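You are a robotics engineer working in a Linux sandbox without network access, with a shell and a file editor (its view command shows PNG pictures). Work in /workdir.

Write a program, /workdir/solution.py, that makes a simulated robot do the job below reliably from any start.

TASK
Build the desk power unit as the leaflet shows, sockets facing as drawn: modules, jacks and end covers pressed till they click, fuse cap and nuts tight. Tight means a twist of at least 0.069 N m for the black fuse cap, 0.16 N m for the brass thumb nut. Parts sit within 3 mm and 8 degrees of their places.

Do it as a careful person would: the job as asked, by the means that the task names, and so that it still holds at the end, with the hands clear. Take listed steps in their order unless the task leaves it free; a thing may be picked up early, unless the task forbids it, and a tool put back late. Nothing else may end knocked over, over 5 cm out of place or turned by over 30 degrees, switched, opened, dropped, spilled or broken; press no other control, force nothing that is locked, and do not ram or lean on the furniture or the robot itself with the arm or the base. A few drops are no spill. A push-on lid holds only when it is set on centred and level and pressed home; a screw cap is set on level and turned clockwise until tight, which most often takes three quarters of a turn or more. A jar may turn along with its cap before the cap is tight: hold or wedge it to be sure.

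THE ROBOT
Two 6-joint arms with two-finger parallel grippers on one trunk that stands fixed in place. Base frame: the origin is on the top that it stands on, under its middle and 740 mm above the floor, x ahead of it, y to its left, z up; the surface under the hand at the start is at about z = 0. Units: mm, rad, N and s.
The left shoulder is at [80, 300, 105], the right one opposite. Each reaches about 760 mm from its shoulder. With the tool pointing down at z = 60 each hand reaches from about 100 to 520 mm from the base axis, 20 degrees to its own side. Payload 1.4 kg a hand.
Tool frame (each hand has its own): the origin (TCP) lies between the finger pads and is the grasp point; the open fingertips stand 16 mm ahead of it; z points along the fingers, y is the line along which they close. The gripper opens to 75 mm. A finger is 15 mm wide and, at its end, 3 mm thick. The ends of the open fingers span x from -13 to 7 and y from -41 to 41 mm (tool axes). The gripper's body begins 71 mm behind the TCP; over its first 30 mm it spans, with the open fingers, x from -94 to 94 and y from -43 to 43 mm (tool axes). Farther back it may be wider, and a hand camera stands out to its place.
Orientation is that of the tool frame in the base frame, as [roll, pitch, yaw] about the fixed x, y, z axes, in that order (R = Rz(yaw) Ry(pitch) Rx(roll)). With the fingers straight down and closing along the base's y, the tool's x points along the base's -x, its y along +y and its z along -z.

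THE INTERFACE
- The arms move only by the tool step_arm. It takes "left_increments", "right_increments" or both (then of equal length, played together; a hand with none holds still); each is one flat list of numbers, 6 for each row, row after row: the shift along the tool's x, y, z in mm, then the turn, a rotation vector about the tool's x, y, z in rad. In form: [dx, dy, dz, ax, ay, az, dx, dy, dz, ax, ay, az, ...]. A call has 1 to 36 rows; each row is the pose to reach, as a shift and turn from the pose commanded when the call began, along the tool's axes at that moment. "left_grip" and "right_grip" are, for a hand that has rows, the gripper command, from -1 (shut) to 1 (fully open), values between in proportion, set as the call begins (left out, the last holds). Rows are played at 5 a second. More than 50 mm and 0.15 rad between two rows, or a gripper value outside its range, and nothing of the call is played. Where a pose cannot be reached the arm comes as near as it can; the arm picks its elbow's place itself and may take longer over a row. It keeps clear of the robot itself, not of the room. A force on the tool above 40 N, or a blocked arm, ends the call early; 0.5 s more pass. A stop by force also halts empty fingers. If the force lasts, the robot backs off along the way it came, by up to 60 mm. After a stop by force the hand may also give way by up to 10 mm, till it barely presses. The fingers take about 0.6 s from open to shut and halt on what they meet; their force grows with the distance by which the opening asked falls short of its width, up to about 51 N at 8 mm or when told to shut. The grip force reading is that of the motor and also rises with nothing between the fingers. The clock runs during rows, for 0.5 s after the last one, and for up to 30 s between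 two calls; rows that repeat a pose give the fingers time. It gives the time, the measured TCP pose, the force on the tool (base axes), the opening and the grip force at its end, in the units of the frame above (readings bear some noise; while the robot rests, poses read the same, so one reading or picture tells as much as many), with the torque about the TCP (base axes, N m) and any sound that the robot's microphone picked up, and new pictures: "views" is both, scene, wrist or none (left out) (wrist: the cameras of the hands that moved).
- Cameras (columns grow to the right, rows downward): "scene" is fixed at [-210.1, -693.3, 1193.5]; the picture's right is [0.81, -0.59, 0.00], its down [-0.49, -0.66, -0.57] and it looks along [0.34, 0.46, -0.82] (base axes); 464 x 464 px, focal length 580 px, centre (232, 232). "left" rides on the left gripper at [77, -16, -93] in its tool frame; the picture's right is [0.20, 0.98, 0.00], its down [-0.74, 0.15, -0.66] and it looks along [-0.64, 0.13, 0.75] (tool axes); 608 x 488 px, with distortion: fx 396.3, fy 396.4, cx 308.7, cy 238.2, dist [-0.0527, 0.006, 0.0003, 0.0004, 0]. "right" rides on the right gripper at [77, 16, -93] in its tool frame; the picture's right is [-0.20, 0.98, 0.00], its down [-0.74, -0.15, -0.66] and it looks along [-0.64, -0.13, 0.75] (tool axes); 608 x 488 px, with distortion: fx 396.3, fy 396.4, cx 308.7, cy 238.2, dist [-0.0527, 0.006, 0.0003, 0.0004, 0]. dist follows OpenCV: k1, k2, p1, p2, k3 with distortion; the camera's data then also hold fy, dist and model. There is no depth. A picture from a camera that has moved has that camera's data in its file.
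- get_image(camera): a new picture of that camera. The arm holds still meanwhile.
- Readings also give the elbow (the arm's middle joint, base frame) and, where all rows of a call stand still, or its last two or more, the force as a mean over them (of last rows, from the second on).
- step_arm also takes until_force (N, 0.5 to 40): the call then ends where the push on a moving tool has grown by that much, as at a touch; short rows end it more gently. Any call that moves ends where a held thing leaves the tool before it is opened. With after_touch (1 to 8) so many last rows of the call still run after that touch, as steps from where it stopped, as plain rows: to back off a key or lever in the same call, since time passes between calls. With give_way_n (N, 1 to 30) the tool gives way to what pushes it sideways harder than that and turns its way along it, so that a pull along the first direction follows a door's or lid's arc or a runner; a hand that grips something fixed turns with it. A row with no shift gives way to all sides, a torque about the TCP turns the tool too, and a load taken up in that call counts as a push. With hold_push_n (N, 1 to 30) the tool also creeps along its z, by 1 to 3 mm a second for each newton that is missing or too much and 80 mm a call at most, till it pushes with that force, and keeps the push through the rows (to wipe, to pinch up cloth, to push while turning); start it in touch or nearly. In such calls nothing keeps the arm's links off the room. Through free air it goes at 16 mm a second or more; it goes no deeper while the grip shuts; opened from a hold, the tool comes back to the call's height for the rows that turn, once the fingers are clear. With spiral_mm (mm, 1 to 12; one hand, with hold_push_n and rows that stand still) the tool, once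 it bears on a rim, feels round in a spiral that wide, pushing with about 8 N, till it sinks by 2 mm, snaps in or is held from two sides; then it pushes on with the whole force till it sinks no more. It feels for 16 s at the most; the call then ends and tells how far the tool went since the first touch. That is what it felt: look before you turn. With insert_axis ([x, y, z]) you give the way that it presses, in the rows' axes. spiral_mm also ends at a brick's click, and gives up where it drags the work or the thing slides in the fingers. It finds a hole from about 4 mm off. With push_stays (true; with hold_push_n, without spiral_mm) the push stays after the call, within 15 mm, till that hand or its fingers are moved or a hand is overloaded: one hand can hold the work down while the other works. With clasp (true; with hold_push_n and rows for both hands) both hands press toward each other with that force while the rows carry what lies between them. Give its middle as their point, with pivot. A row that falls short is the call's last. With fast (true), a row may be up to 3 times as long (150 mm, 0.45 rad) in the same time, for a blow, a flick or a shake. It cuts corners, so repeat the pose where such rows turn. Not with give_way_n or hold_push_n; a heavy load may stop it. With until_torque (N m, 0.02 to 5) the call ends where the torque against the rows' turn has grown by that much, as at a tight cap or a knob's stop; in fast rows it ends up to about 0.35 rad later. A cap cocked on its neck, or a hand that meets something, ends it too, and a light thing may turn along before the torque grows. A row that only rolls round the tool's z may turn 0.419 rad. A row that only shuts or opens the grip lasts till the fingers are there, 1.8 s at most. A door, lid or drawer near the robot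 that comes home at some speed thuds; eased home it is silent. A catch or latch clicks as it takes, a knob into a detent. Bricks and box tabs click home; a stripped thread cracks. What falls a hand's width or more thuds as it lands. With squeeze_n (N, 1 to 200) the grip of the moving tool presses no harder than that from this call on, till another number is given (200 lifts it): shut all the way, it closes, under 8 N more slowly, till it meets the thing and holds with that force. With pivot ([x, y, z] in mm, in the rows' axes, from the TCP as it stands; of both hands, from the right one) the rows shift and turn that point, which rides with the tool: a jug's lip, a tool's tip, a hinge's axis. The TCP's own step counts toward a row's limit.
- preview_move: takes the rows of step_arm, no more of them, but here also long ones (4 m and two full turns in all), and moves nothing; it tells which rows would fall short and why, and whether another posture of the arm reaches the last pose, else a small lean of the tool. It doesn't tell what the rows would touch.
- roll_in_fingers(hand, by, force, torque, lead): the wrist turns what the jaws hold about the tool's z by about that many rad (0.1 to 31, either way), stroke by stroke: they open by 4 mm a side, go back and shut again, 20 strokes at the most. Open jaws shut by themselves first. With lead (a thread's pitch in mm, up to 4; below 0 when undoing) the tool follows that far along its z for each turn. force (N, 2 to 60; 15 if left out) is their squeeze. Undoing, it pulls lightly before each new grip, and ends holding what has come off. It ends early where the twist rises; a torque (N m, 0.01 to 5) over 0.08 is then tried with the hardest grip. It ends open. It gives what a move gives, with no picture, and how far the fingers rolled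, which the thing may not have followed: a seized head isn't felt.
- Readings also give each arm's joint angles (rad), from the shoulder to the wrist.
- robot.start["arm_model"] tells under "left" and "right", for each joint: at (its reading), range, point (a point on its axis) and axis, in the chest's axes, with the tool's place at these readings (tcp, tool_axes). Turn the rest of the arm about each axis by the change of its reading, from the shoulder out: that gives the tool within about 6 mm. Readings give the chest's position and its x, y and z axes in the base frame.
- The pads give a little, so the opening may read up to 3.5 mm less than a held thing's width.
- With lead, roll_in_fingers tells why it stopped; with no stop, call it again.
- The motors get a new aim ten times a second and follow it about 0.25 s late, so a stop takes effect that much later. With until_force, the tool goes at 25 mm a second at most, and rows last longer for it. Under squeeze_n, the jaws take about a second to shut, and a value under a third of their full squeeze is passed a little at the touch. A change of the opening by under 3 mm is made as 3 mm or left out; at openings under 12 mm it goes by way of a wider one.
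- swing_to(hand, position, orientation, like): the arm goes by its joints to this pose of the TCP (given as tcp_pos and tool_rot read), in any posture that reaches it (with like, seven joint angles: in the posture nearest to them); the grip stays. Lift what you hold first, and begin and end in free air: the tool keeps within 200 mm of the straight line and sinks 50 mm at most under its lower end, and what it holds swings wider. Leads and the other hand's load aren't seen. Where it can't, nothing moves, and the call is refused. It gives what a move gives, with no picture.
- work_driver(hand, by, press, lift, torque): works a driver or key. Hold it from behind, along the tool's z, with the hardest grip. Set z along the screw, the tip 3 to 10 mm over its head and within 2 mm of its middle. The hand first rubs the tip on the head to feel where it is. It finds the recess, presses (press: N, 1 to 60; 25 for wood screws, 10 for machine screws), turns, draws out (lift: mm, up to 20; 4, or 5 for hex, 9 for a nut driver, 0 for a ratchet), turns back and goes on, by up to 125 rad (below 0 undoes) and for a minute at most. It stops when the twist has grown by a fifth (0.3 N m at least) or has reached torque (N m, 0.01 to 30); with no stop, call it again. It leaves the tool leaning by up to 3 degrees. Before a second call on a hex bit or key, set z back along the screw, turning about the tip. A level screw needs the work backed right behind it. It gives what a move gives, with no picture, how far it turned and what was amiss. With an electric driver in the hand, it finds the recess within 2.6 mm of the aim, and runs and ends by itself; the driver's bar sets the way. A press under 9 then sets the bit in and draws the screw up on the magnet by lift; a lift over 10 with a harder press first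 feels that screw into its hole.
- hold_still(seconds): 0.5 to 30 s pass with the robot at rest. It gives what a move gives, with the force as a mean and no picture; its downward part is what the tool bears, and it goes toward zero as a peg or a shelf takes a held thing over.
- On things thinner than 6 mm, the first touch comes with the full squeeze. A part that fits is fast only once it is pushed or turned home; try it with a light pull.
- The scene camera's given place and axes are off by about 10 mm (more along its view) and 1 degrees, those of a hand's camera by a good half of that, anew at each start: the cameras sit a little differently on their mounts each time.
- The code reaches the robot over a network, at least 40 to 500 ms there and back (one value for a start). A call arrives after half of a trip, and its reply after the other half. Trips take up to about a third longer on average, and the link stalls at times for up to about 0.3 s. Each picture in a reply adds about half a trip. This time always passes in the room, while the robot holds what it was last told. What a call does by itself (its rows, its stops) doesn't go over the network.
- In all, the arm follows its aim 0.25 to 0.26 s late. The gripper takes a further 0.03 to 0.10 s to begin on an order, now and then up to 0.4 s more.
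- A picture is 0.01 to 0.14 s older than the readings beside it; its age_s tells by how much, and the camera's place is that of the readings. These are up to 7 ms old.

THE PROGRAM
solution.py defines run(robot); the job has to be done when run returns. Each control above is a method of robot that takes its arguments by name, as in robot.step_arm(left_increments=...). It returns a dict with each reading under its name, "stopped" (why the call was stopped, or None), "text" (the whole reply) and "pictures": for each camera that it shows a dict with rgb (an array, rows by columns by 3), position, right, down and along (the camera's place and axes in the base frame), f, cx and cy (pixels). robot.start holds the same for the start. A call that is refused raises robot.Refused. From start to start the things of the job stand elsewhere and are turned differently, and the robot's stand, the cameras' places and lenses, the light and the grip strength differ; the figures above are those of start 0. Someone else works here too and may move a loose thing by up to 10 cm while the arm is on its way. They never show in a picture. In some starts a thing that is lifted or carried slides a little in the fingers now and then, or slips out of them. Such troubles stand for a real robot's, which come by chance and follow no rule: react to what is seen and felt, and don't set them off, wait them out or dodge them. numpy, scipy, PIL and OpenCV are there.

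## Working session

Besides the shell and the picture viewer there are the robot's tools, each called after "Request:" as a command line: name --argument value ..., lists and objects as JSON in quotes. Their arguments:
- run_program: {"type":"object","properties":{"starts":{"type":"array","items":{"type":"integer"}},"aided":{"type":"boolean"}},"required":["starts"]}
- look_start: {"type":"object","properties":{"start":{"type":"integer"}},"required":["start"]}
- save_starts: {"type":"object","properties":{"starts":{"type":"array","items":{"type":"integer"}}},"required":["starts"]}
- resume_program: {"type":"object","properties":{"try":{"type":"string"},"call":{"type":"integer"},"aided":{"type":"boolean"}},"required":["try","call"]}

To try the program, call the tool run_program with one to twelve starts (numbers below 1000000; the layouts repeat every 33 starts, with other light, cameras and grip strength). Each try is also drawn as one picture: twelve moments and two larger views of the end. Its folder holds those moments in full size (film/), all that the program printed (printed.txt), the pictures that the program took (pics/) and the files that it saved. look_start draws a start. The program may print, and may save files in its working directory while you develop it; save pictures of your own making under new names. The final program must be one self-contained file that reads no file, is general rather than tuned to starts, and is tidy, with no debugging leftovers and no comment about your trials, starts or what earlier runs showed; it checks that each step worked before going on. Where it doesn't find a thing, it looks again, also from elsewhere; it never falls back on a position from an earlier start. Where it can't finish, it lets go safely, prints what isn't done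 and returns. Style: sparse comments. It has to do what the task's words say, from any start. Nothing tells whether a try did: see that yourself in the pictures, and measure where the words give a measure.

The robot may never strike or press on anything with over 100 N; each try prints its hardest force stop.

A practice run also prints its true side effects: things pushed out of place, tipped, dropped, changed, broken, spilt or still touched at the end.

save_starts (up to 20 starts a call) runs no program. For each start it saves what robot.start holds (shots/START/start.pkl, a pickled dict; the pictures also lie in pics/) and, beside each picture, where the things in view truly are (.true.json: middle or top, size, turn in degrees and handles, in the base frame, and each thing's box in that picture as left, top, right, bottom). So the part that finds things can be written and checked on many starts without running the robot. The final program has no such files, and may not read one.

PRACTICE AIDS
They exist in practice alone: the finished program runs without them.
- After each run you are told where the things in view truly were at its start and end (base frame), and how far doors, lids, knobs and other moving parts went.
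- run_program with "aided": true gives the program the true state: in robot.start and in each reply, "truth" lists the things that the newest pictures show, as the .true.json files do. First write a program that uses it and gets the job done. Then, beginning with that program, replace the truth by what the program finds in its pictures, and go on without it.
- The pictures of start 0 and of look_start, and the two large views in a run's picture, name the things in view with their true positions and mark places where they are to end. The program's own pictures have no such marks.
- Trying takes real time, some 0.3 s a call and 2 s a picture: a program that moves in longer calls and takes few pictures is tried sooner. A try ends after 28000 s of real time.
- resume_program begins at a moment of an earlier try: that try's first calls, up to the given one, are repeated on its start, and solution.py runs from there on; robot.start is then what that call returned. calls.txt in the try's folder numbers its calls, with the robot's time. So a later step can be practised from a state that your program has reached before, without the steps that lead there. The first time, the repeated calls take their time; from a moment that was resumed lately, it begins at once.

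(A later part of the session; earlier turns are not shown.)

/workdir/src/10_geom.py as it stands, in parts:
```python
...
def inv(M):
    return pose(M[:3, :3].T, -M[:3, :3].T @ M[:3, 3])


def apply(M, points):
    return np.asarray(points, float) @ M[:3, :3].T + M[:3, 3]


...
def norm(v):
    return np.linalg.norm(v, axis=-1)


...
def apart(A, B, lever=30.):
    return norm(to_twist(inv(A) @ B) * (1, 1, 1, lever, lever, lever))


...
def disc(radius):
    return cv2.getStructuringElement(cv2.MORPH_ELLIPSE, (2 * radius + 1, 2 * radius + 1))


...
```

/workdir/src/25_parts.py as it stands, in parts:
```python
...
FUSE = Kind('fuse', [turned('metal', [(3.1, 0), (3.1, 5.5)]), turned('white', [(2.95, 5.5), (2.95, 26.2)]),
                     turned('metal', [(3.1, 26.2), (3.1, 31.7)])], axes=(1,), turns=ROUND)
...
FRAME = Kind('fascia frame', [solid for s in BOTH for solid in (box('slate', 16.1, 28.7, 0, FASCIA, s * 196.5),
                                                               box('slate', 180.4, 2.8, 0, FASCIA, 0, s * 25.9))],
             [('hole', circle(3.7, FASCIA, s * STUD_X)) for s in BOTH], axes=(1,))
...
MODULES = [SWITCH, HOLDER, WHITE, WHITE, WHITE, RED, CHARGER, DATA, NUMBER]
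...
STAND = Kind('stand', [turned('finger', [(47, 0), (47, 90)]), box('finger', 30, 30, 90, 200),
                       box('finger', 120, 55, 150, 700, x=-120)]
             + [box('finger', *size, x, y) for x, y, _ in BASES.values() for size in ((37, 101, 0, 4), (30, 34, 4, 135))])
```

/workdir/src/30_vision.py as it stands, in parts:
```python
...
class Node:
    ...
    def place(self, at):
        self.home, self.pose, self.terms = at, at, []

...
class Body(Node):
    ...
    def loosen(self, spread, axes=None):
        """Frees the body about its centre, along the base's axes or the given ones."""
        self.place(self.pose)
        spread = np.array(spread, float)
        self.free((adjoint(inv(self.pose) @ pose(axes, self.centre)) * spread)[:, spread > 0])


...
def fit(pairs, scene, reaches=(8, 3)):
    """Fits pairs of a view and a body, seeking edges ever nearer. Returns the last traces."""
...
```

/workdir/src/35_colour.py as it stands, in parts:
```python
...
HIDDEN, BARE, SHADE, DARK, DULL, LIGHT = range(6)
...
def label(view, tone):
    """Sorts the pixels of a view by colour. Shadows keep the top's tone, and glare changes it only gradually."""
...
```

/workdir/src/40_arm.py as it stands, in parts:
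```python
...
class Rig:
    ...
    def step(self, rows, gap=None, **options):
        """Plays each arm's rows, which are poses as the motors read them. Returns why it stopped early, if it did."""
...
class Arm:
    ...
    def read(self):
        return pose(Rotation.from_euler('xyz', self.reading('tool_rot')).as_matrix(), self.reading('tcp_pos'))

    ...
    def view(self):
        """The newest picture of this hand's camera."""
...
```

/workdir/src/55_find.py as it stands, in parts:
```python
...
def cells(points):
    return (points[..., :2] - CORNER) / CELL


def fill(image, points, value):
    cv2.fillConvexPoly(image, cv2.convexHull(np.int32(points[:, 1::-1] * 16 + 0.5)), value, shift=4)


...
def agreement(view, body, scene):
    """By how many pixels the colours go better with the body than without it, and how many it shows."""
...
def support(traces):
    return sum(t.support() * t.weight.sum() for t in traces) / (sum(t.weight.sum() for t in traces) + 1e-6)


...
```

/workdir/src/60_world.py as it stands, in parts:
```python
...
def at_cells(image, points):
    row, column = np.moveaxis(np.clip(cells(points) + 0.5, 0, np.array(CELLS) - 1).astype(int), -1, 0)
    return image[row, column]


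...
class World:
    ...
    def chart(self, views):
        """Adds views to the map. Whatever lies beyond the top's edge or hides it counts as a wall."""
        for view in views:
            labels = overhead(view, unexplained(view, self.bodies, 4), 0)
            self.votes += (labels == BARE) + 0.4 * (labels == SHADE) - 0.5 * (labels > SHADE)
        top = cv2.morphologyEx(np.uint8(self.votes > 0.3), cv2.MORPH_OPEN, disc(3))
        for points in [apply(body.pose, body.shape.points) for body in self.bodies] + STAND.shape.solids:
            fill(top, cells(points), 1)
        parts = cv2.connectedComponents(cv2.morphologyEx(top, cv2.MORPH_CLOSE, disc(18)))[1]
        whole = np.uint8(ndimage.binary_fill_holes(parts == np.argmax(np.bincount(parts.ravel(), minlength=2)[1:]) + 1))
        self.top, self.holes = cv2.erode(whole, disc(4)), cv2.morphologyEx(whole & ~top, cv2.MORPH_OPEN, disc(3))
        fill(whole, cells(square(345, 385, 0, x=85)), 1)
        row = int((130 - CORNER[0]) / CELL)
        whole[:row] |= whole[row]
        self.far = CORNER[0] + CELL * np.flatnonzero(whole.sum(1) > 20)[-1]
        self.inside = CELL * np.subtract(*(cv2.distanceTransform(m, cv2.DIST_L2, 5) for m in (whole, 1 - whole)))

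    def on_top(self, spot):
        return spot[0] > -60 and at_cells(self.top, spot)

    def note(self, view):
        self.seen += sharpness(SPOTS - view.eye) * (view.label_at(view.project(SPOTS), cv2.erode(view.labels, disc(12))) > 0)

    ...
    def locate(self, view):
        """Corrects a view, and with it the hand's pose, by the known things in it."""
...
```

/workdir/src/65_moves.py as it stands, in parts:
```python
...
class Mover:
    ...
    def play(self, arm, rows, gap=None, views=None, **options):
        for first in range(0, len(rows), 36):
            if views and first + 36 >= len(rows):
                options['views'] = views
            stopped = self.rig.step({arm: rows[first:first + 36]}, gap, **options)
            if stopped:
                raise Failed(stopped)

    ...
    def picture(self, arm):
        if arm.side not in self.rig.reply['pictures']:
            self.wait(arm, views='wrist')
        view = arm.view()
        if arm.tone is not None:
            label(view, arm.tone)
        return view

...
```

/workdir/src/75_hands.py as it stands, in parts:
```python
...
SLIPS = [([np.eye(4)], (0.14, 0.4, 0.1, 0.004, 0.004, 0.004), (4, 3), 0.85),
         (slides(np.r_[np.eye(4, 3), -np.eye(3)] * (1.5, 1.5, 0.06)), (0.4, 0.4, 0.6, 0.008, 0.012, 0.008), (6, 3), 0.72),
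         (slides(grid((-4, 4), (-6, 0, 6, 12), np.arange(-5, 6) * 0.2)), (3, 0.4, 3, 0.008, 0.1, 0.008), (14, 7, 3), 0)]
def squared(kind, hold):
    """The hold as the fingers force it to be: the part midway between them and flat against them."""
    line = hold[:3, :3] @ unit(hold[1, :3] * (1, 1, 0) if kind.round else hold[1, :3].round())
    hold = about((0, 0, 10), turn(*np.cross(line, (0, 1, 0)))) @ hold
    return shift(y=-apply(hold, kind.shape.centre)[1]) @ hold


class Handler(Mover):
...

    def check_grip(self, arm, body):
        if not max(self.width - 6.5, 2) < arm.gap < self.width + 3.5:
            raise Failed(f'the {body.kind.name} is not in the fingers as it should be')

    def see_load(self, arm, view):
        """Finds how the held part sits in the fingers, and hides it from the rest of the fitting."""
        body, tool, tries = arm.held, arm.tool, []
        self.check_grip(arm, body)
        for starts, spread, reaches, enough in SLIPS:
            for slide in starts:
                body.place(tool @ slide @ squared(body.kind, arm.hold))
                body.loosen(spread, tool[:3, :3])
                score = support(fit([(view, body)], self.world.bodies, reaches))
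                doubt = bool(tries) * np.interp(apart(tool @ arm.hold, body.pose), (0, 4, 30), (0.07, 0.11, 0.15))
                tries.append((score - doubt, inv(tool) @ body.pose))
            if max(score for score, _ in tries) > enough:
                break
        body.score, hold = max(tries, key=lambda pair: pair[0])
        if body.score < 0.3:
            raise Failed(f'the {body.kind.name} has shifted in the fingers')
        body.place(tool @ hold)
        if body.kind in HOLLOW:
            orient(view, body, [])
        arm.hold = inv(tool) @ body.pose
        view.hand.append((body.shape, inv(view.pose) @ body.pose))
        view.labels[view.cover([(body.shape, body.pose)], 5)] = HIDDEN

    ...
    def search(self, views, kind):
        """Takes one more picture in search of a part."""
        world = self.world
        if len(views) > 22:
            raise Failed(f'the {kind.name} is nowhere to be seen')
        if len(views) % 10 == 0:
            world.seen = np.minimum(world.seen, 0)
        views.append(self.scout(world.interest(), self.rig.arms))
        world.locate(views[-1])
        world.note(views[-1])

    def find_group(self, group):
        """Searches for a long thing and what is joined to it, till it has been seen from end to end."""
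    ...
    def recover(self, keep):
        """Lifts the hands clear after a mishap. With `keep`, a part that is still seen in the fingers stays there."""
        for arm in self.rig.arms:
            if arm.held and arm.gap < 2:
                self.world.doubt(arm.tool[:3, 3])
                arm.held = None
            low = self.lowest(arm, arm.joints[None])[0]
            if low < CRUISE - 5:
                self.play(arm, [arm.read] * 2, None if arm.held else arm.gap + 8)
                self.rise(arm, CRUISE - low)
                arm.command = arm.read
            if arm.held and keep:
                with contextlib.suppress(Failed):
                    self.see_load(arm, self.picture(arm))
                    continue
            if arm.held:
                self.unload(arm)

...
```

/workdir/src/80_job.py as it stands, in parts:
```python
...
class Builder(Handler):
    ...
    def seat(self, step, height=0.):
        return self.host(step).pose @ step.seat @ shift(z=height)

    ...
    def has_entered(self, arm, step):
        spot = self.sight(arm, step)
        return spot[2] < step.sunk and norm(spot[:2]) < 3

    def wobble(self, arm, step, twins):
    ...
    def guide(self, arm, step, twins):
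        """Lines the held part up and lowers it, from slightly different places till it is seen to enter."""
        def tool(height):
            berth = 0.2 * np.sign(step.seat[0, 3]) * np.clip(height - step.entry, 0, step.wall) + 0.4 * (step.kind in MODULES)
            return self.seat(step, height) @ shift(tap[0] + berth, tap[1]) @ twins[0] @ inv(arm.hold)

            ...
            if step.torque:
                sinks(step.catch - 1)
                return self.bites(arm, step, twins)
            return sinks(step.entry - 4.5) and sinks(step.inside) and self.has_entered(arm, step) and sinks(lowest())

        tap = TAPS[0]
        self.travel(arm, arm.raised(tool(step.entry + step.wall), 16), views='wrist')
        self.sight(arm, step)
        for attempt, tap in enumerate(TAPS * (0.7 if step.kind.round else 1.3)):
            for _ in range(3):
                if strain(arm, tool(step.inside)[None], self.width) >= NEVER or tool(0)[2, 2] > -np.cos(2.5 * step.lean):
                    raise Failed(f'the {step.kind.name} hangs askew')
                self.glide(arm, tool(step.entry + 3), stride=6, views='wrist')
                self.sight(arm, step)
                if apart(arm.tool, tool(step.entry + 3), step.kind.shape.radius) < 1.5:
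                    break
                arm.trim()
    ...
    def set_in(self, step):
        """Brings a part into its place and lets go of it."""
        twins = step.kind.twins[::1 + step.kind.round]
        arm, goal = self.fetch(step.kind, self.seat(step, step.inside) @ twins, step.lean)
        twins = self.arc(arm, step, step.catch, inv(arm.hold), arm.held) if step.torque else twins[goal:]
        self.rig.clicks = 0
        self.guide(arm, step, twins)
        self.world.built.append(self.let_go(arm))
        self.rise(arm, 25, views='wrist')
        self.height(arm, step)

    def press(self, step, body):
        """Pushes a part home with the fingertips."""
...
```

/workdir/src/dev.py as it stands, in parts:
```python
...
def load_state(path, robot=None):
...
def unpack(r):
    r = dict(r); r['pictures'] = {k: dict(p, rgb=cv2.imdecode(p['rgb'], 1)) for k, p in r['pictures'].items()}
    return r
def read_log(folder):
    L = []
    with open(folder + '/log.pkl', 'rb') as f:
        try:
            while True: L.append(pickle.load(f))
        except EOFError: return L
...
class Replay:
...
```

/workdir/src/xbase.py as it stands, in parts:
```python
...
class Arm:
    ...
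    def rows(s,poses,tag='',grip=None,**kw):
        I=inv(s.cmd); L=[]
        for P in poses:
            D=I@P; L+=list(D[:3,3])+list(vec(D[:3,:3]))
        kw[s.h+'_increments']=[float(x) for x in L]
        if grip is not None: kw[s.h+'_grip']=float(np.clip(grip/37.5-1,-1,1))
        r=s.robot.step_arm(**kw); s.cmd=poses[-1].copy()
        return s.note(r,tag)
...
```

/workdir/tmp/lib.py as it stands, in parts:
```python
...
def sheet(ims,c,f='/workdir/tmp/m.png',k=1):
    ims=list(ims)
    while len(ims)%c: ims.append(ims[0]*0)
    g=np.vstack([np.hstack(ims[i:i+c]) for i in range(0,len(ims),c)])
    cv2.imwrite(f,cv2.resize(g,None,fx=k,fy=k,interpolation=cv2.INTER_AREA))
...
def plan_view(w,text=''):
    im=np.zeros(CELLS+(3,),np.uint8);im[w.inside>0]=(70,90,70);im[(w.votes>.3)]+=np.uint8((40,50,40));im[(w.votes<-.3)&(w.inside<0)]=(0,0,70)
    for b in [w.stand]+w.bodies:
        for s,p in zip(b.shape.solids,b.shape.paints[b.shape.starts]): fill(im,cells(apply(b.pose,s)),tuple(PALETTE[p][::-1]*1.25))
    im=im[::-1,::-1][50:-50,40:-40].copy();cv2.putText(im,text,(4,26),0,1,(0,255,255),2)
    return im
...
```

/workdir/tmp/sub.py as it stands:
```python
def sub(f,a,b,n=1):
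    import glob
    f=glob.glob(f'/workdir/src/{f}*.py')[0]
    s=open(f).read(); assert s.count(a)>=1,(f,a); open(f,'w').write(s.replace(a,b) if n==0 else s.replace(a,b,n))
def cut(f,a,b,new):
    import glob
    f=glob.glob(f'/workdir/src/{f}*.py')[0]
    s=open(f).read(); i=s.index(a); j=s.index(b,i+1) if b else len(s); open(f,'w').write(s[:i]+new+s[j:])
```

```bash
cd /workdir && cat src/35_colour.py && cat tmp/lib.py && cat tmp/sub.py && ls tmp/sl
```

```text
# ---------------------------------------------------------------- colours

HIDDEN, BARE, SHADE, DARK, DULL, LIGHT = range(6)
HUES = dict(red=15, orange=39, yellow=80, green=180, blue=250, purple=320)
CHROMA = np.array([[-0.5, 1, -0.5], [1, 0, -1]], np.float32)


def misfits():
    """How badly each paint goes with each label of a pixel."""
    names = ['hidden', 'top', 'shade', 'dark', 'dull', 'light', *HUES]
    cost = np.array([[float(name not in (paint, 'hidden')) for name in names] for paint in PAINTS])
    for paints, row in (('finger black', (0, 0.35, 0.7)), ('hole', (0, 0.6, 0.9)), ('white', (0.8, 0.25, 0)),
                        ('grey', (0.3, 0, 0.3)), ('metal', (0.2, 0, 0)), ('slate', (0, 0, 0.5))):
        cost[[PAINTS.index(paint) for paint in paints.split()], DARK:LIGHT + 1] = row
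    for paints, row in ('orange wood', (0, 0.4)), ('yellow brass', (0.4, 0)):
        cost[[PAINTS.index(paint) for paint in paints.split()], LIGHT + 2:LIGHT + 4] = row
    cost[[PAINTS.index(paint) for paint in 'top black hole slate grey metal'.split()], SHADE] = 0
    return cost


MISFIT = misfits()


def chroma(rgb):
    return cv2.transform(cv2.log(cv2.GaussianBlur(np.float32(rgb), (0, 0), 0.9) + 8), CHROMA)


def spread_from(values, mask, width):
    """A smooth field through the values under the mask."""
    small = cv2.resize(np.float32(np.dstack([values * mask, mask])), None, fx=1 / 8, fy=1 / 8,
                       interpolation=cv2.INTER_AREA)
    small = cv2.GaussianBlur(small, (0, 0), width / 8) + 0.01 * small.mean((0, 1))
    return cv2.resize(small[..., 0] / (small[..., 1] + 1e-9), mask.shape[::-1])


def top_tone(views):
    """The top's own greenness and warmth in one camera."""
    samples = np.vstack([chroma(view.rgb)[:300:6, ::6].reshape(-1, 2) for view in views])
    tone = np.array([np.quantile(samples[:, 0], 0.85), np.median(samples[:, 1])])
    for _ in range(5):
        tone = np.median(samples[np.abs(samples[:, 0] - tone[0]) < 0.03], 0)
    return np.float32(tone)


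def label(view, tone):
    """Sorts the pixels of a view by colour. Shadows keep the top's tone, and glare changes it only gradually."""
    green, warm = cv2.split(chroma(view.rgb) - tone)
    hidden = view.cover([(shape, view.pose @ at) for shape, at in view.hand], 4)
    hidden[:2] = hidden[-2:] = hidden[:, :2] = hidden[:, -2:] = True
    plain = (np.abs(warm) < 0.2) & (green < 0.12) & ~hidden
    bare = plain & (green > -0.04)
    value = np.float32(view.rgb[..., 1])
    level = spread_from(value, bare, 30)
    for _ in range(2):
        bare = plain & (green > np.minimum(spread_from(green, bare, 20), 0) * (value > 0.8 * level) - 0.04)
    rgb = np.float32(view.rgb) * np.exp(np.linalg.pinv(CHROMA) @ np.float32((0.09, -0.08) - tone))
    hue, saturation, peak = cv2.split(cv2.cvtColor(rgb, cv2.COLOR_RGB2HSV))
    labels = np.where(saturation * peak > 0.25 * peak + 5, LIGHT + 1 + np.digitize(hue, list(HUES.values())) % len(HUES),
                      DARK + (value > 0.55 * level) * 1 + (value > 1.1 * level))
    labels = np.where(cv2.medianBlur(np.uint8(bare), 3), BARE + (value < 0.75 * level) + (value < 0.47 * level), labels)
    labels[hidden] = HIDDEN
    view.labels = np.uint8(labels)


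class Blob:
    """A patch of one view that is not the bare top."""
    AROUND = spins(16)[:, :2, 0]

    def __init__(self, view, pixels, rim):
        self.view, self.middle = view, pixels.mean(0)
        self.alone = np.isin(rim, (BARE, SHADE)).mean()
        self.shares = np.bincount(view.label_at(pixels), minlength=MISFIT.shape[1]) / len(pixels)
        self.extent = (pixels @ self.AROUND.T).max(0)
        self.pixels = pixels[::len(pixels) // 60 + 1]
        ray = view.rays(self.middle)
        self.steep, self.range = -ray[2], norm(view.on_level(self.middle, 12) - view.eye)
        self.size = np.sqrt(len(pixels) * (ray @ view.pose[:3, 2]) ** 3) * self.range / view.focal[0]
        self.height = np.clip(self.size / 3.2, 7, 20)
        self.merit = self.alone ** 3 * np.sqrt(max(self.steep, 0)) / self.range

    @property
    def spot(self):
        return self.view.on_level(self.middle, self.height)

    def guesses(self, kind):
        """Poses in which a thing of this kind has about the blob's outline, each with its misfit in mm."""
        if self.shares @ MISFIT[np.unique(kind.shape.paints)].min(0) > 0.55:
            return []
        found, yaws = [], spins(48)
        for number, rest in enumerate(kind.rests):
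            twins = len(kind.twins) if abs(rest[2, 2]) > 0.9 else 1
            spot = self.view.on_level(self.middle, apply(rest, kind.shape.centre)[2])
            poses = shift(*spot[:2]) @ yaws[:len(yaws) // twins] @ rest
            points = kind.shape.points @ poses[:, :3, :3].transpose(0, 2, 1) + poses[:, None, :3, 3]
            miss = self.extent - (self.view.project(points) @ self.AROUND.T).max(1)
            slope = self.AROUND @ (self.view.project(spot + np.eye(3)[:2]) - self.view.project(spot)).T
            step = miss @ np.linalg.pinv(slope).T
            misfit = np.sqrt(((miss - step @ slope.T) ** 2).mean(1)) * self.range / self.view.focal[0]
            for k in np.flatnonzero((misfit <= np.roll(misfit, 1)) & (misfit <= np.roll(misfit, -1))):
                found.append((misfit[k], Body(kind, shift(*step[k]) @ poses[k])))
        return found


def blobs(view, labels, by_colour=False):
    masks = [labels > SHADE]
    if by_colour:
        masks += [labels == DARK, (labels > SHADE) & (labels <= LIGHT)] + [labels == LIGHT + 1 + k for k in range(len(HUES))]
    found = []
    for mask in masks:
        _, numbers, boxes, _ = cv2.connectedComponentsWithStats(cv2.morphologyEx(np.uint8(mask), cv2.MORPH_OPEN, disc(1)))
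        for number, (x, y, w, h, area) in enumerate(boxes[1:], 1):
            if area > 60:
                x0, y0 = max(x - 5, 0), max(y - 5, 0)
                window = np.s_[y0:y + h + 5, x0:x + w + 5]
                own = np.uint8(numbers[window] == number)
                rim = labels[window][cv2.dilate(own, disc(5)) > cv2.dilate(own, disc(3))]
                blob = Blob(view, np.argwhere(own)[:, ::-1] + (x0, y0), np.r_[rim, HIDDEN])
                if 10 < blob.size < 100 and blob.steep > 0.4 and blob.range < 750 and blob.alone > 0.25 and all(
                        np.abs(blob.extent - other.extent).max() > 2.5 for other in found):
                    found.append(blob)
    return found


import os
os.environ['OMP_NUM_THREADS']=os.environ['OPENBLAS_NUM_THREADS']='1'
import pickle,glob,json,time,sys
for f in sorted(glob.glob('/workdir/src/[0-9]*.py'))+['/workdir/src/dev.py']: exec(compile(open(f).read(),f,'exec'))
def pose_of(r,h): return pose(Rotation.from_euler('xyz',r[h+'_tool_rot']).as_matrix(),r[h+'_tcp_pos'])
def sheet(ims,c,f='/workdir/tmp/m.png',k=1):
    ims=list(ims)
    while len(ims)%c: ims.append(ims[0]*0)
    g=np.vstack([np.hstack(ims[i:i+c]) for i in range(0,len(ims),c)])
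    cv2.imwrite(f,cv2.resize(g,None,fx=k,fy=k,interpolation=cv2.INTER_AREA))
LC=np.uint8([(0,0,0),(110,140,110),(80,100,80),(50,50,50),(140,140,140),(255,255,255),(0,0,255),(0,128,255),(0,255,255),(0,255,0),(255,0,0),(255,0,200)])
def plan_view(w,text=''):
    im=np.zeros(CELLS+(3,),np.uint8);im[w.inside>0]=(70,90,70);im[(w.votes>.3)]+=np.uint8((40,50,40));im[(w.votes<-.3)&(w.inside<0)]=(0,0,70)
    for b in [w.stand]+w.bodies:
        for s,p in zip(b.shape.solids,b.shape.paints[b.shape.starts]): fill(im,cells(apply(b.pose,s)),tuple(PALETTE[p][::-1]*1.25))
    im=im[::-1,::-1][50:-50,40:-40].copy();cv2.putText(im,text,(4,26),0,1,(0,255,255),2)
    return im
def at_call(run,ck,n):
    """state of a checkpoint with the reply of call n"""
    b=load_state(f'/workdir/runs/{run}/ck_{ck}.pkl'); b.rig.robot=Replay('/workdir/runs/'+run,n); b.rig.reply=b.rig.robot.start
    for a in b.rig.arms: a.slack=np.zeros(6); a.command=a.read
    return b
def sub(f,a,b,n=1):
    import glob
    f=glob.glob(f'/workdir/src/{f}*.py')[0]
    s=open(f).read(); assert s.count(a)>=1,(f,a); open(f,'w').write(s.replace(a,b) if n==0 else s.replace(a,b,n))
def cut(f,a,b,new):
    import glob
    f=glob.glob(f'/workdir/src/{f}*.py')[0]
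    s=open(f).read(); i=s.index(a); j=s.index(b,i+1) if b else len(s); open(f,'w').write(s[:i]+new+s[j:])
029_start247_347.pkl
030_start267_368.pkl
030_start275_185.pkl
030_start275_68.pkl
030_start277_188.pkl
030_start277_243.pkl
030_start277_263.pkl
030_start277_428.pkl
030_start277_458.pkl
030_start279_228.pkl
030_start283_390.pkl
```

```bash
cd /workdir && cat src/55_find.py
```

```text
# ---------------------------------------------------------------- finding things

CELL, CORNER, CELLS = 2., np.array([-260., -900.]), (560, 900)
ON_TOP = np.array([1., 1, 0, 0, 0, 0.03])


def cells(points):
    return (points[..., :2] - CORNER) / CELL


def fill(image, points, value):
    cv2.fillConvexPoly(image, cv2.convexHull(np.int32(points[:, 1::-1] * 16 + 0.5)), value, shift=4)


def overhead(view, labels, z):
    """The labels of a view laid onto the map at a height."""
    K = np.array([[view.focal[0], 0, view.middle[0]], [0, view.focal[1], view.middle[1]], [0, 0, 1]])
    H = K @ inv(view.pose)[:3] @ np.array([[0, CELL, CORNER[0]], [CELL, 0, CORNER[1]], [0, 0, z], [0, 0, 1]])
    steep = view.rays(grid(*[np.arange(4, n, 8) for n in view.size]))[..., 2].T < -0.45
    labels = labels * cv2.resize(np.uint8(steep), labels.shape[::-1])
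    return cv2.warpPerspective(labels, H, CELLS[::-1], flags=cv2.INTER_NEAREST | cv2.WARP_INVERSE_MAP)


def unexplained(view, bodies, margin=2):
    return view.labels * ~(view.cover([(b.shape, b.pose) for b in bodies], margin) & (view.labels > SHADE))


def find_long(kind, views, bodies):
    """Slides and turns the footprint of the housing or the frame over what the views show."""
    maps = np.array([overhead(view, unexplained(view, bodies), 8) for view in views])
    field = np.float32(((maps > SHADE).sum(0) - np.isin(maps, (BARE, SHADE)).sum(0)) / ((maps > HIDDEN).sum(0) + 0.3))
    field = cv2.resize(field, None, fx=0.5, fy=0.5, interpolation=cv2.INTER_AREA)
    found = []
    for yaw in np.arange(-180, 0, 1.5) * DEG:
        inside = np.zeros((131, 131), np.uint8)
        for solid in kind.shape.solids:
            fill(inside, apply(turn(z=yaw), solid) / (2 * CELL) + 65, 1)
        ring = cv2.dilate(inside, disc(3)) - cv2.dilate(inside, disc(1))
        _, score, _, at = cv2.minMaxLoc(cv2.filter2D(field, -1, np.float32(inside / inside.sum() - ring / ring.sum())))
        found.append((score, shift(*CORNER + (np.array(at[::-1]) * 2 + 0.5) * CELL) @ turn(z=yaw)))
    score, at = max(found, key=lambda pair: pair[0])
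    return Body(kind, at) if score > 0.7 else None


def agreement(view, body, scene):
    """By how many pixels the colours go better with the body than without it, and how many it shows."""
    outline = view.project(apply(body.pose, body.shape.points))
    low, high = np.clip(outline.min(0), 0, view.size), np.clip(outline.max(0), 0, view.size)
    step = max(np.sqrt(np.prod(high - low) / 900), 1)
    pixels = grid(np.arange(low[0], high[0], step), np.arange(low[1], high[1], step)).reshape(-1, 2)
    _, _, paint, owner = view.cast(pixels, [body] + [b for b in scene if b is not body])
    labels = view.label_at(pixels)
    own = (owner == 0) & (MISFIT[0, labels] + MISFIT[paint, labels] > 0)
    return np.array([(MISFIT[0, labels] - MISFIT[paint, labels])[own].sum(), own.sum()]) * step ** 2


def near(bodies, spot, reach):
    return [b for b in bodies if norm(b.centre - spot) < b.shape.radius + reach]


def compare(guesses, views, scene, reaches=(6, 3)):
    """Fits rival guesses at one thing. Returns those that hold, each after its score."""
    rows = []
    for body in guesses:
        body.loosen(4 * ON_TOP)
        traces = fit([(view, body) for view in views], scene, reaches)
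        rows.append([sum(t.support() * t.weight.sum() for t in traces), sum(t.weight.sum() for t in traces),
                     *sum(agreement(view, body, scene) for view in views)])
    found, sought, gain, area = np.array(rows).T + 1e-6
    scores = (found - 0.55 * sought) / sought.max() + gain / area.max() - [0.15 * (b.pose[2, 2] < -0.9) for b in guesses]
    shiny = np.array([body.kind is FUSE for body in guesses])
    coloured = (gain > np.where(found > 0.8 * sought, 0, 0.5) * area) & (area > 40)
    good = (found > (0.55 + 0.1 * shiny) * sought) & (shiny | coloured)
    return [(scores[i], guesses[i]) for i in np.flatnonzero(good)]


def orient(view, body, scene):
    """Turns a cap or cover end for end if its dark opening shows on the other face than believed."""
    hx, hy, _ = body.shape.marks[0][1].max(0)
    rim, darker = (hx + 0.8, 0.52) if body.kind.round else (hx + 1.85, 0.7)
    lines = spins(18)[:9] if body.kind.round else [shift(y=y) for y in np.linspace(hx - hy, hy - hx, 9)]
    for z, sign in (0, 1), (body.shape.high[2], -1):
        points = np.array([apply(body.pose @ line, [(x, 0, z) for x in (-rim, rim, -hx / 3, hx / 3)]) for line in lines])
        pixels = view.project(points)
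        distance = view.cast(pixels.reshape(-1, 2), [body] + scene)[0].reshape(-1, 4)
        shown = ((np.abs(distance - norm(points - view.eye)) < 0.5) & view.shows(pixels)).all(1)
        width = min(cv2.minAreaRect(np.float32(pixels[:, :2]).reshape(-1, 2))[1])
        if shown.sum() > 2 and width > 6:
            levels = view.sample(pixels)[shown].mean((0, 2))
            body.certainty += sign * width ** 2 * np.sign(darker * levels[:2].min() - levels[2:].mean())
    if body.certainty < 0:
        body.place(body.pose @ shift(z=body.shape.high[2]) @ turn(y=np.pi))
    body.certainty = min(abs(body.certainty), 400)


def likely(blob, kinds):
    guesses = sorted((guess for kind in kinds for guess in blob.guesses(kind)), key=lambda pair: pair[0])
    return [body for misfit, body in guesses[:20] if misfit < min(1.5 * guesses[0][0] + 0.8, 6)]


def surplus(guess, bodies):
    """What speaks against a guess because all of its kind are known already."""
    return 0.2 * (sum(body.kind is guess.kind for body in bodies) >= guess.kind.count)


def discover(fresh, views, bodies, kinds, allowed, most=3):
    """New bodies for the blobs that the known ones leave unexplained in the fresh views, each judged in `most` views."""
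    new, tried = [], []
    for by_colour, alone in (False, 0.85), (True, 0.6), (True, 0.25):
        found = [b for view in fresh for b in blobs(view, unexplained(view, bodies + new), by_colour)]
        for blob in sorted((b for b in found if b.alone > alone and allowed(b.spot)), key=lambda b: -b.merit):
            spot, scene = blob.spot, near(bodies + new, blob.spot, 120)
            if np.mean(blob.view.cast(blob.pixels, scene)[3] >= 0) > 0.3 or sum(norm(t - spot) < 25 for t in tried) > 2:
                continue
            labels = {v: v.label_at(v.project(spot)) for v in views if v is not blob.view and norm(v.eye - spot) < 700}
            others = sorted((v for v in labels if labels[v] > SHADE), key=lambda v: norm(v.eye - spot))
            guesses = likely(blob, kinds) if list(labels.values()).count(BARE) <= len(others) + 1 else []
            if guesses:
                tried.append(spot)
                rivals = compare(guesses, [blob.view] + others[:most - 1], scene)
                for score, body in sorted(rivals, key=lambda pair: surplus(pair[1], bodies + new) - pair[0]):
                    if not any(overlap(body, other) for other in scene):
                        body.merit, body.score = blob.merit, score
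                        new.append(body)
                        break
    return new


def overlap(body, other):
    inner = body.shape.centre + np.array([0, 0.4, 0.75])[:, None, None] * (body.shape.points - body.shape.centre)
    depth = apply(inv(other.pose) @ body.pose, inner.reshape(-1, 3)) @ other.shape.normals.T - other.shape.offsets
    return bool((np.maximum.reduceat(depth, other.shape.starts, 1) < 0).any())


def support(traces):
    return sum(t.support() * t.weight.sum() for t in traces) / (sum(t.weight.sum() for t in traces) + 1e-6)


def in_sight(view, bodies, reach):
    return [b for b in near(bodies, view.eye, reach) if view.shows(view.project(apply(b.pose, b.shape.points))).any()]


def fit_best(view, body, scene, starts, spread, reaches):
    """Fits a body from each of these poses, and leaves it where it fits best."""
    tries = []
    for start in starts:
        body.place(start)
        body.loosen(spread)
        tries.append((support(fit([(view, body)], scene, reaches)), body.pose))
    body.score, at = max(tries, key=lambda pair: pair[0])
    body.place(at)


def fit_group(group, rough, views, others):
    """Fits bodies that are joined to the first of them, from several places near a rough pose. Returns the support."""
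    offsets, tries = [inv(group[0].pose) @ body.pose for body in group], []
    for x, y in itertools.product(range(-42, 43, 14), (-10, 10)):
        drift = Unknown(6)
        for body, offset in zip(group, offsets):
            body.place(rough @ shift(x, y) @ offset)
            body.free(adjoint(inv(offset)) * 8 * ON_TOP, drift)
        for view in views:
            view.place(view.home)
            view.free(adjoint(inv(view.arm.mount)) * SLACK)
        traces = fit([(view, body) for view in views for body in in_sight(view, group, 500)], group + others, (16, 8, 3))
        tries.append((support(traces), group[0].pose))
    score, at = max(tries, key=lambda pair: pair[0])
    for body, offset in zip(group, offsets):
        body.place(at @ offset)
    return score


def calibrate(views, bodies, reaches):
    """Fits the arms' errors and all bodies to all views at once."""
    for view in views:
        view.arm.slack = np.zeros(6)
        view.arm.anchor(view, SLACK, learn=True)
    for body in bodies:
        body.loosen(8 * ON_TOP)
    traces = fit([(view, body) for view in views for body in in_sight(view, bodies, 560)], bodies, reaches)
    for node in views + bodies:
        node.place(node.pose)
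    return traces
```

```bash
cd /workdir && cat tmp/dump.py && sed -n 1,181p src/dev.py | grep -n "def \|class " && cat > tmp/b1.py <<'E'
from lib import *
for f in sorted(glob.glob('/workdir/tmp/sl/*.pkl')):
    if '279' in f: continue
    run,call=f.split('/')[-1][:-4].rsplit('_',1)
    b=load_state(f); b.rig.robot=Replay('/workdir/runs/'+run,int(call)); b.rig.reply=b.rig.robot.start
    arm=[a for a in b.rig.arms if a.held][0]; view=b.picture(arm); body=arm.held; tool=arm.tool; rows=[]
    for tier,(starts,spread,reaches,enough) in enumerate(SLIPS):
        for slide in starts:
            body.place(tool @ slide @ squared(body.kind, arm.hold)); body.loosen(spread, tool[:3,:3])
            tr=fit([(view,body)],b.world.bodies,reaches); s=support(tr); so=sum(t.weight.sum() for t in tr)
            g,a=agreement(view,body,b.world.bodies)
            rows.append((tier,s,so,g/(a+1e-6),a,apart(tool@arm.hold,body.pose)))
    print(run,call,body.kind.name)
    fmt=lambda r:'   t%d s%.2f sought%.1f col%.2f area%d ap%.1f'%r
    print(fmt(rows[0]),'|',fmt(max([r for r in rows if r[0]==1],key=lambda r:r[1])))
    seen=[]
    for r in sorted([r for r in rows if r[0]==2],key=lambda r:-r[1]):
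        if all(abs(r[5]-s)>2 for s in seen): print(fmt(r)); seen.append(r[5])
        if len(seen)>2: break
E
cd tmp && python3 b1.py 2>&1 | tail -60
```

```text
import os,sys
os.environ['OMP_NUM_THREADS']=os.environ['OPENBLAS_NUM_THREADS']='1'
run=sys.argv[1]; method=sys.argv[2]; ns=[int(x) for x in sys.argv[3:]]
RUN=run
exec(open(f'/workdir/runs/{RUN}/solution.py').read())
cks=sorted(int(f.split('_')[-1][:-4]) for f in glob.glob(f'/workdir/runs/{RUN}/ck_*'))
f0=getattr(Builder,method)
def g(self,*a,**k):
    if self.rig.robot.n in ns: save_state(self,f'/workdir/tmp/sl/{RUN}_{self.rig.robot.n}.pkl'); print('SAVED',self.rig.robot.n)
    return f0(self,*a,**k)
setattr(Builder,method,g)
for ck in sorted({max(c for c in cks if c<n) for n in ns}):
    R=Replay('/workdir/runs/'+RUN,ck,max(ns)); b=load_state(f'/workdir/runs/{RUN}/ck_{ck}.pkl',R)
    try: b.install(STEPS[len(b.world.built)-1])
    except R.End: pass
8:def _named():
18:def save_state(obj, path):
20:    class P(pickle.Pickler):
21:        def persistent_id(self, o): return 'robot' if isinstance(o, (Tap, Replay)) else ids.get(id(o))
24:def load_state(path, robot=None):
26:    class U(pickle.Unpickler):
27:        def persistent_load(self, n): return d[n]
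35:def pack(r):
38:def unpack(r):
41:def read_log(folder):
48:class Tap:
49:    def __init__(s, robot, n=0):
52:    def __getattr__(s, name):
53:        def call(**kw):
62:class Replay:
63:    class Refused(Exception): pass
64:    class End(BaseException): pass
65:    def __init__(s, folder, n=None, last=1e9):
67:    def __getattr__(s, name):
68:        def call(**kw):
73:def draw(view, traces, k=1, text=''):
81:def tw(M): return to_twist(M) * [1, 1, 1, 57.3, 57.3, 57.3]
82:def checkpoint(b, tag=''):
86:def resume(robot):
99:def _wrap(cls, name, after):
101:    def g(self, *a, **k):
108:def _n(arm): return arm.rig.robot.n
109:def snap(view, bodies, tag):
116:def _look(self, arm):
120:def _load(self, arm, view):
125:def _glide(self, arm, *tools, **k):
129:def _wait(self, arm, *a, **k):
133:def _inspect(self, body, view):
136:def _first(self, shunned):
139:def _put(self, arm, tipped, place):
141:def _height(self, arm, step):
145:def _sight(self, arm, step):
148:def _twist(self, arm, tools, torque):
151:def _revise(self, views, kinds):
155:def _travel(self, arm, tool, *a, **k):
158:def summary(b):
161:def go(b, last=20):
177:class Log:
178:    def __enter__(s): s.out = sys.stdout; sys.stdout = open('trace.txt', 'w', buffering=1)
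179:    def __exit__(s, *e):
029_start247 347 purple jack
   t0 s0.51 sought52.1 col0.67 area4153 ap0.6 |    t1 s0.59 sought51.4 col0.66 area4124 ap2.0
   t2 s0.84 sought43.6 col0.88 area4029 ap23.4
   t2 s0.76 sought46.4 col0.72 area4627 ap29.0
   t2 s0.74 sought33.3 col0.88 area3934 ap31.2
030_start267 368 orange jack
   t0 s0.70 sought30.7 col0.94 area2405 ap0.6 |    t1 s0.72 sought31.1 col0.93 area2374 ap1.7
   t2 s0.92 sought8.2 col0.78 area2566 ap33.1
   t2 s0.91 sought23.3 col0.76 area2613 ap25.5
   t2 s0.83 sought28.4 col0.69 area3010 ap29.4
030_start275 185 charger module
   t0 s0.39 sought93.8 col0.72 area15235 ap0.4 |    t1 s0.48 sought94.5 col0.76 area15367 ap2.3
   t2 s0.83 sought96.3 col0.89 area14534 ap13.0
   t2 s0.68 sought97.1 col0.85 area15123 ap9.2
   t2 s0.67 sought62.9 col0.80 area14905 ap17.2
030_start275 68 switch module
   t0 s0.38 sought108.1 col0.72 area14760 ap0.5 |    t1 s0.88 sought113.1 col0.92 area14512 ap3.8
   t2 s0.89 sought111.6 col0.93 area14379 ap4.3
   t2 s0.67 sought94.7 col0.59 area8967 ap44.1
   t2 s0.63 sought119.6 col0.73 area18774 ap14.3
030_start277 188 charger module
   t0 s0.69 sought73.1 col0.96 area8868 ap0.4 |    t1 s0.69 sought73.2 col0.96 area8985 ap1.4
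   t2 s0.93 sought94.7 col0.97 area9040 ap16.9
   t2 s0.92 sought73.2 col0.76 area9957 ap20.8
   t2 s0.77 sought97.9 col0.68 area10463 ap22.9
030_start277 243 number module
   t0 s0.49 sought60.1 col0.85 area18906 ap0.8 |    t1 s0.49 sought58.8 col0.87 area18729 ap1.2
   t2 s0.94 sought58.2 col1.00 area17192 ap10.7
   t2 s0.70 sought68.2 col0.99 area17212 ap17.5
   t2 s0.68 sought67.8 col0.99 area17073 ap20.5
030_start277 263 number module
   t0 s0.71 sought44.3 col0.88 area13948 ap0.2 |    t1 s0.80 sought44.2 col0.89 area13825 ap1.6
   t2 s0.85 sought43.2 col0.88 area13833 ap3.7
   t2 s0.81 sought43.7 col0.88 area13809 ap1.6
   t2 s0.79 sought35.2 col0.88 area13961 ap8.1
030_start277 428 purple jack
   t0 s0.68 sought32.1 col0.92 area2938 ap0.2 |    t1 s0.72 sought32.4 col0.92 area2916 ap0.9
   t2 s0.88 sought26.5 col0.70 area2974 ap24.0
   t2 s0.82 sought10.2 col0.70 area2967 ap32.1
   t2 s0.80 sought9.8 col0.71 area2932 ap26.6
030_start277 458 purple jack
   t0 s0.70 sought31.3 col0.91 area2777 ap0.2 |    t1 s0.74 sought31.2 col0.91 area2785 ap1.7
   t2 s0.94 sought8.2 col0.68 area2794 ap32.8
   t2 s0.94 sought9.3 col0.67 area2765 ap27.3
   t2 s0.76 sought33.3 col0.89 area2916 ap3.6
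030_start283 390 purple jack
   t0 s0.68 sought31.7 col0.90 area2562 ap0.0 |    t1 s0.77 sought31.8 col0.90 area2547 ap3.3
   t2 s0.86 sought13.6 col0.61 area2895 ap41.1
   t2 s0.83 sought9.8 col0.77 area1382 ap33.9
   t2 s0.81 sought30.7 col0.91 area2311 ap6.4
```

```bash
cd /workdir && cat > tmp/b2.py <<'E'
from lib import *
import sys
for run in sys.argv[1:]:
    L=read_log('/workdir/runs/'+run)
    L=L if isinstance(L,dict) else dict(enumerate(L))
    for n in sorted(L):
        e=L[n]; r=e if isinstance(e,dict) else [x for x in e if isinstance(x,dict) and 'stopped' in x][0]
        if r.get('stopped') and 'held' in r['stopped']:
            print(run,n,r['stopped'][:90])
            for k in range(n-1,n+4):
                e=L[k]; r=e if isinstance(e,dict) else [x for x in e if isinstance(x,dict) and 'stopped' in x][0]
                print('   ',k,r['time_s'],r['left_finger_gap'],r['right_finger_gap'])
E
cd tmp; python3 b2.py 030_start267 030_start279; sed -n 95,200p ../src/40_arm.py | grep -v '^$' | tail -62
```

```text
030_start267 471 stopped in row 34 (left hand): the held thing left the tool; the commanded pose is now the
    470 1277.8 20.2 33.0
    471 1287.0 0.0 33.0
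    472 1288.2 8.1 33.0
    473 1289.9 8.1 33.0
    474 1292.4 0.0 33.0
030_start279 224 stopped in row 25 (right hand): the held thing left the tool; the commanded pose is now th
    223 612.6 37.1 44.2
    224 618.8 37.1 0.0
    225 619.9 37.1 8.0
    226 621.6 37.1 8.0
    227 625.4 37.1 0.0
    def tools(self, q):
        """Quickly, for many joint readings: about where the tool truly is."""
        true = forward(self.side, q + self.errors.value[:6] * OFFSET_SPREAD)
        return shift(*self.base_play @ self.errors.value[:9]) @ true
    def solve(self, tools):
        """Quickly, for many true poses: the joint readings and their room to the limits."""
        q, margin = inverse(self.side, shift(*-self.base_play @ self.errors.value[:9]) @ tools)
        q = q - self.errors.value[:6] * OFFSET_SPREAD
        return q, np.minimum(margin + 0.02, np.minimum(q - LIMITS[0], LIMITS[1] - q).min(-1))
    def truly(self, read):
        rest = self.play(read)[:, 9:] @ self.errors.value[9:] + self.slack
        return self.tools(inverse(self.side, read)[0]) @ from_twist(rest)
    def aim(self, tool):
        """The reading at which the tool truly has this pose."""
        read = forward(self.side, self.solve(tool)[0])
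        for _ in range(2):
            read = read @ inv(self.truly(read)) @ tool
        return read
    def raised(self, tool, height):
        """The pose that much higher, away from the shoulder, and leaning outward as far as the arm's reach demands."""
        out = (tool[:3, 3] - BASES[self.side]) * (1, 1, 0)
        spot = tool[:3, 3] + UP * max(height, 0) + unit(out) * max(min(height - 20, 170 - norm(out)), 0)
        leans = Rotation.from_rotvec(np.outer(np.arange(0, 50, 2) * DEG, np.cross(unit(out), UP))).as_matrix()
        tools = np.array([pose(lean @ tool[:3, :3], spot) for lean in leans])
        return tools[np.argmax(np.minimum(self.solve(tools)[1], 0.02))]
    def hand_at(self, tools, width):
        centres = self.hand[:, :3] @ tools[:, :3, :3].transpose(0, 2, 1) + tools[:, None, :3, 3]
        return centres + self.hand[:, 4:] * (tools[:, :3, 1] * np.reshape(width, (-1, 1)) / 2)[:, None]
    def leeway(self, q, width):
        """How much nearer to its own foot and shoulder the robot would let the hand come."""
        points = self.hand_at(forward(self.side, q), width) - BASES[self.side]
        foot = np.abs(points + BASES[self.side] * UP) - FOOT
        shoulder = norm(points - SHOULDER * np.c_[np.cos(q[:, 0]), np.sin(q[:, 0]), np.zeros(len(q))][:, None]) - 48
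        return (np.minimum(outside(foot), shoulder) - self.hand[:, 3]).min(1)
    def spheres(self, q, width):
        """Centres and radii of spheres over the hand and the links, for many joint readings."""
        out = np.c_[np.cos(q[:, 0]), np.sin(q[:, 0]), np.zeros(len(q))][:, None]
        upper, fore, wrist, motor = (out * np.sin(a)[:, None, None] + UP * np.cos(a)[:, None, None]
                                     for a in np.cumsum([q[:, 1], q[:, 2] - BEND, q[:, 3] + BEND, 0 * q[:, 0] - np.pi / 2], 0))
        arm = (BASES[self.side] + SHOULDER * out + UPPER_ARM * upper * np.c_[[0.5, 0.75, 1, 1, 1, 1, 1, 1]]
               + FOREARM * fore * np.c_[[0, 0, 0, 0.25, 0.5, 0.75, 1, 1]])
        arm[:, -1:] += WRIST * wrist + 67 * motor
        return np.concatenate([self.hand_at(self.tools(q), width), arm], 1), np.r_[SPHERES[:, 3], [48] * 7, 44]
    def anchor(self, view, slack, learn=False):
        """Sets a view where the readings say, free to give by `slack` and, to learn, with the arm's errors."""
        carry = adjoint(inv(self.mount))
        view.place(self.truly(view.read) @ self.mount)
        if learn:
            play = carry @ self.play(view.read)
            view.place(view.pose @ inv(from_twist(play @ self.errors.value)))
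            view.free(play, self.errors)
        view.free(carry * slack)
    def view(self):
        """The newest picture of this hand's camera."""
        tool = self.tool
        view = View(self.rig.reply['pictures'][self.side], tool @ self.mount)
        view.arm, view.read = self, self.read
        things = [(FINGERS[s].shape, tool @ shift(y=s * self.gap / 2)) for s in BOTH] + [(PALM, tool)]
        things += [pair for arm in self.rig.arms for pair in zip(LINKS, links(arm.side, arm.joints))]
        things += [(HAND, arm.read) for arm in self.rig.arms if arm is not self] + [(STAND.shape, np.eye(4))]
        view.hand = [(shape, inv(view.pose) @ at) for shape, at in things]
        return view
```

```bash
cd /workdir/tmp && grep -n "def circle" -A4 ../src/*.py | head -8; grep -n "^STAND\|^BASES\|^DOWN\|^TIP\|TIP," ../src/[0-4]*.py | head; cat > e1.py <<'E'
from sub import *
sub('75',"""    def check_grip(self, arm, body):
        if not max(self.width - 6.5, 2) < arm.gap < self.width + 3.5:
""","""    def holds(self, arm):
        return max(self.width - 6.5, 2) < arm.gap < self.width + 3.5

    def check_grip(self, arm, body):
        if not self.holds(arm):
""")
cut('75',"                tries.append((score - doubt, inv(tool)","        if body.score < 0.3:","""                gain, area = agreement(view, body, self.world.bodies)
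                tries.append((score - doubt, gain / (area + 50), inv(tool) @ body.pose))
            if max(found[0] for found in tries) > enough:
                break
        body.score, _, hold = max(tries, key=lambda found: found[0] + found[1] * (body.kind is not FUSE))
""")
sub('75',"""        world.locate(views[-1])
        world.note(views[-1])
""","""        world.locate(views[-1])
        world.chart(views[-1:])
        world.note(views[-1])
""")
sub('75',"""            if arm.held and arm.gap < 2:
""","""            if arm.held and not self.holds(arm):
                self.play(arm, [arm.read] * 3)
            if arm.held and arm.gap < 2:
""")
cut('60',"            self.votes += (labels","        parts = cv2.conn","""            self.votes += (labels == BARE) + 0.4 * (labels == SHADE) - 0.3 * (labels > SHADE)
        for points in [apply(body.pose, body.shape.points) for body in self.bodies] + STAND.shape.solids:
            fill(self.votes, cells(points), 2)
        top = cv2.morphologyEx(np.uint8(self.votes > 0.3), cv2.MORPH_OPEN, disc(3))
""")
cut('60',"    def on_top(self","    def note(",'''    def on_top(self, blob):
        spot = blob.spot
        return spot[0] > -60 and (at_cells(self.top, spot) or blob.alone > 0.95 and at_cells(self.inside, spot) > -80)

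''')
sub('55',"allowed(b.spot)","allowed(b)")
sub('80',"""        self.guide(arm, step, twins)
        self.world.built""","""        try:
            self.guide(arm, step, twins)
        except Failed:
            if self.holds(arm) or norm((arm.tool @ arm.hold - self.seat(step))[:3, 3]) > step.entry + 3:
                raise
        self.world.built""")
sub('80',"0.4 * (step.kind in MODULES)","0.4 * (step.kind in MODULES[:-1])")
sub('80',"TAPS * (0.7 if step.kind.round else 1.3)","TAPS * (0.7 if step.kind.round else 2.2 if step.kind is FRAME else 1.3)")
sub('80',"norm(spot[:2]) < 3\n","norm(spot[:2]) < 3 + step.kind.shape.radius / 100\n")
E
python3 e1.py; cat a1.py
```

```text
../src/20_shapes.py:15:def circle(r, z, x=0., y=0., n=12):
../src/20_shapes.py-16-    a = np.arange(n) * 2 * np.pi / n
../src/20_shapes.py-17-    r = r * (1 + (np.pi / n) ** 2 / 3)
../src/20_shapes.py-18-    return np.c_[x + r * np.cos(a), y + r * np.sin(a), np.full(n, float(z))]
../src/20_shapes.py-19-
../src/10_geom.py:19:DOWN = np.diag([-1., 1, -1])
../src/10_geom.py:114:BASES = {'left': np.array([60., 300, 105]), 'right': np.array([60., -300, 105])}
../src/25_parts.py:89:STAND = Kind('stand', [turned('finger', [(47, 0), (47, 90)]), box('finger', 30, 30, 90, 200),
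../src/40_arm.py:8:OPEN, TIP, SPARE, FOOT = 75., 15., 6., (40, 101, 53)
../src/40_arm.py:14:    for s, z in itertools.product(BOTH, (TIP, 10, 4, -4, -13, -24, -36, -49, -62)):
exec(open('/workdir/tmp/lib.py').read())
run=sys.argv[1]; P=np.array([float(x) for x in sys.argv[2].split(',')]); first,last=int(sys.argv[3]),int(sys.argv[4])
cks=sorted(int(f.split('_')[-1][:-4]) for f in glob.glob(f'/workdir/runs/{run}/ck_*'))
b=load_state(f'/workdir/runs/{run}/ck_{max([cks[0]]+[c for c in cks if c<=first])}.pkl'); w=b.world
print('on top',w.on_top(P),'inside',at_cells(w.inside,P))
ims=[]
for n,name,kw,r in read_log('/workdir/runs/'+run):
    if not first<=n<=last: continue
    for side,p in r['pictures'].items():
        if side=='scene': continue
        b.rig.reply=unpack(r); a=[a for a in b.rig.arms if a.side==side][0]; a.slack=np.zeros(6)
        eye=a.tool@a.mount; a.blind.place(eye); px=a.blind.project(P); loc=apply(inv(eye),P)
        if a.blind.shows(px) and loc[2]>0 and len(ims)<16:
            v=a.view(); label(v,a.tone)
            if v.label_at(px)>0:
                print(n,side,px.round(),round(norm(loc)),v.label_at(px))
                im=cv2.getRectSubPix(v.rgb[...,::-1].copy(),(160,160),tuple(px)); lb=cv2.getRectSubPix(LC[v.labels],(160,160),tuple(px.round()))
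                cv2.putText(im,str(n),(4,16),0,.5,(0,255,255),1); ims.append(np.vstack([im,lb]))
pv=plan_view(w); cv2.imwrite('/workdir/tmp/n.png',pv)
if ims: sheet(ims,8)
```

```bash
cd /workdir/tmp && sed -i "s/w.on_top(P)/at_cells(w.top,P)/" a1.py && cat > b3.py <<'E'
from lib import *
ims=[[],[]]
src=open('/workdir/src/60_world.py').read()
for run in sys.argv[1:]:
    ck=min(int(f.split('_')[-1][:-4]) for f in glob.glob(f'/workdir/runs/{run}/ck_*'))
    b=load_state(f'/workdir/runs/{run}/ck_{ck}.pkl'); w=b.world; views=[]
    ims[0].append(plan_view(w,run[-3:]+' old'))
    for n,name,kw,r in read_log('/workdir/runs/'+run):
        if not 3<n<=ck: continue
        for side in r['pictures']:
            b.rig.reply=unpack(r); a=[a for a in b.rig.arms if a.side==side][0]; a.slack=np.zeros(6)
            v=a.view(); label(v,a.tone); views.append(v)
    w.votes[:]=0; w.chart(views); ims[1].append(plan_view(w,'new'))
sheet(ims[0]+ims[1],len(ims[0]),k=0.48)
E
python3 b3.py 030_start270 030_start279 030_start265 030_start285
```

```text
(no output)
```

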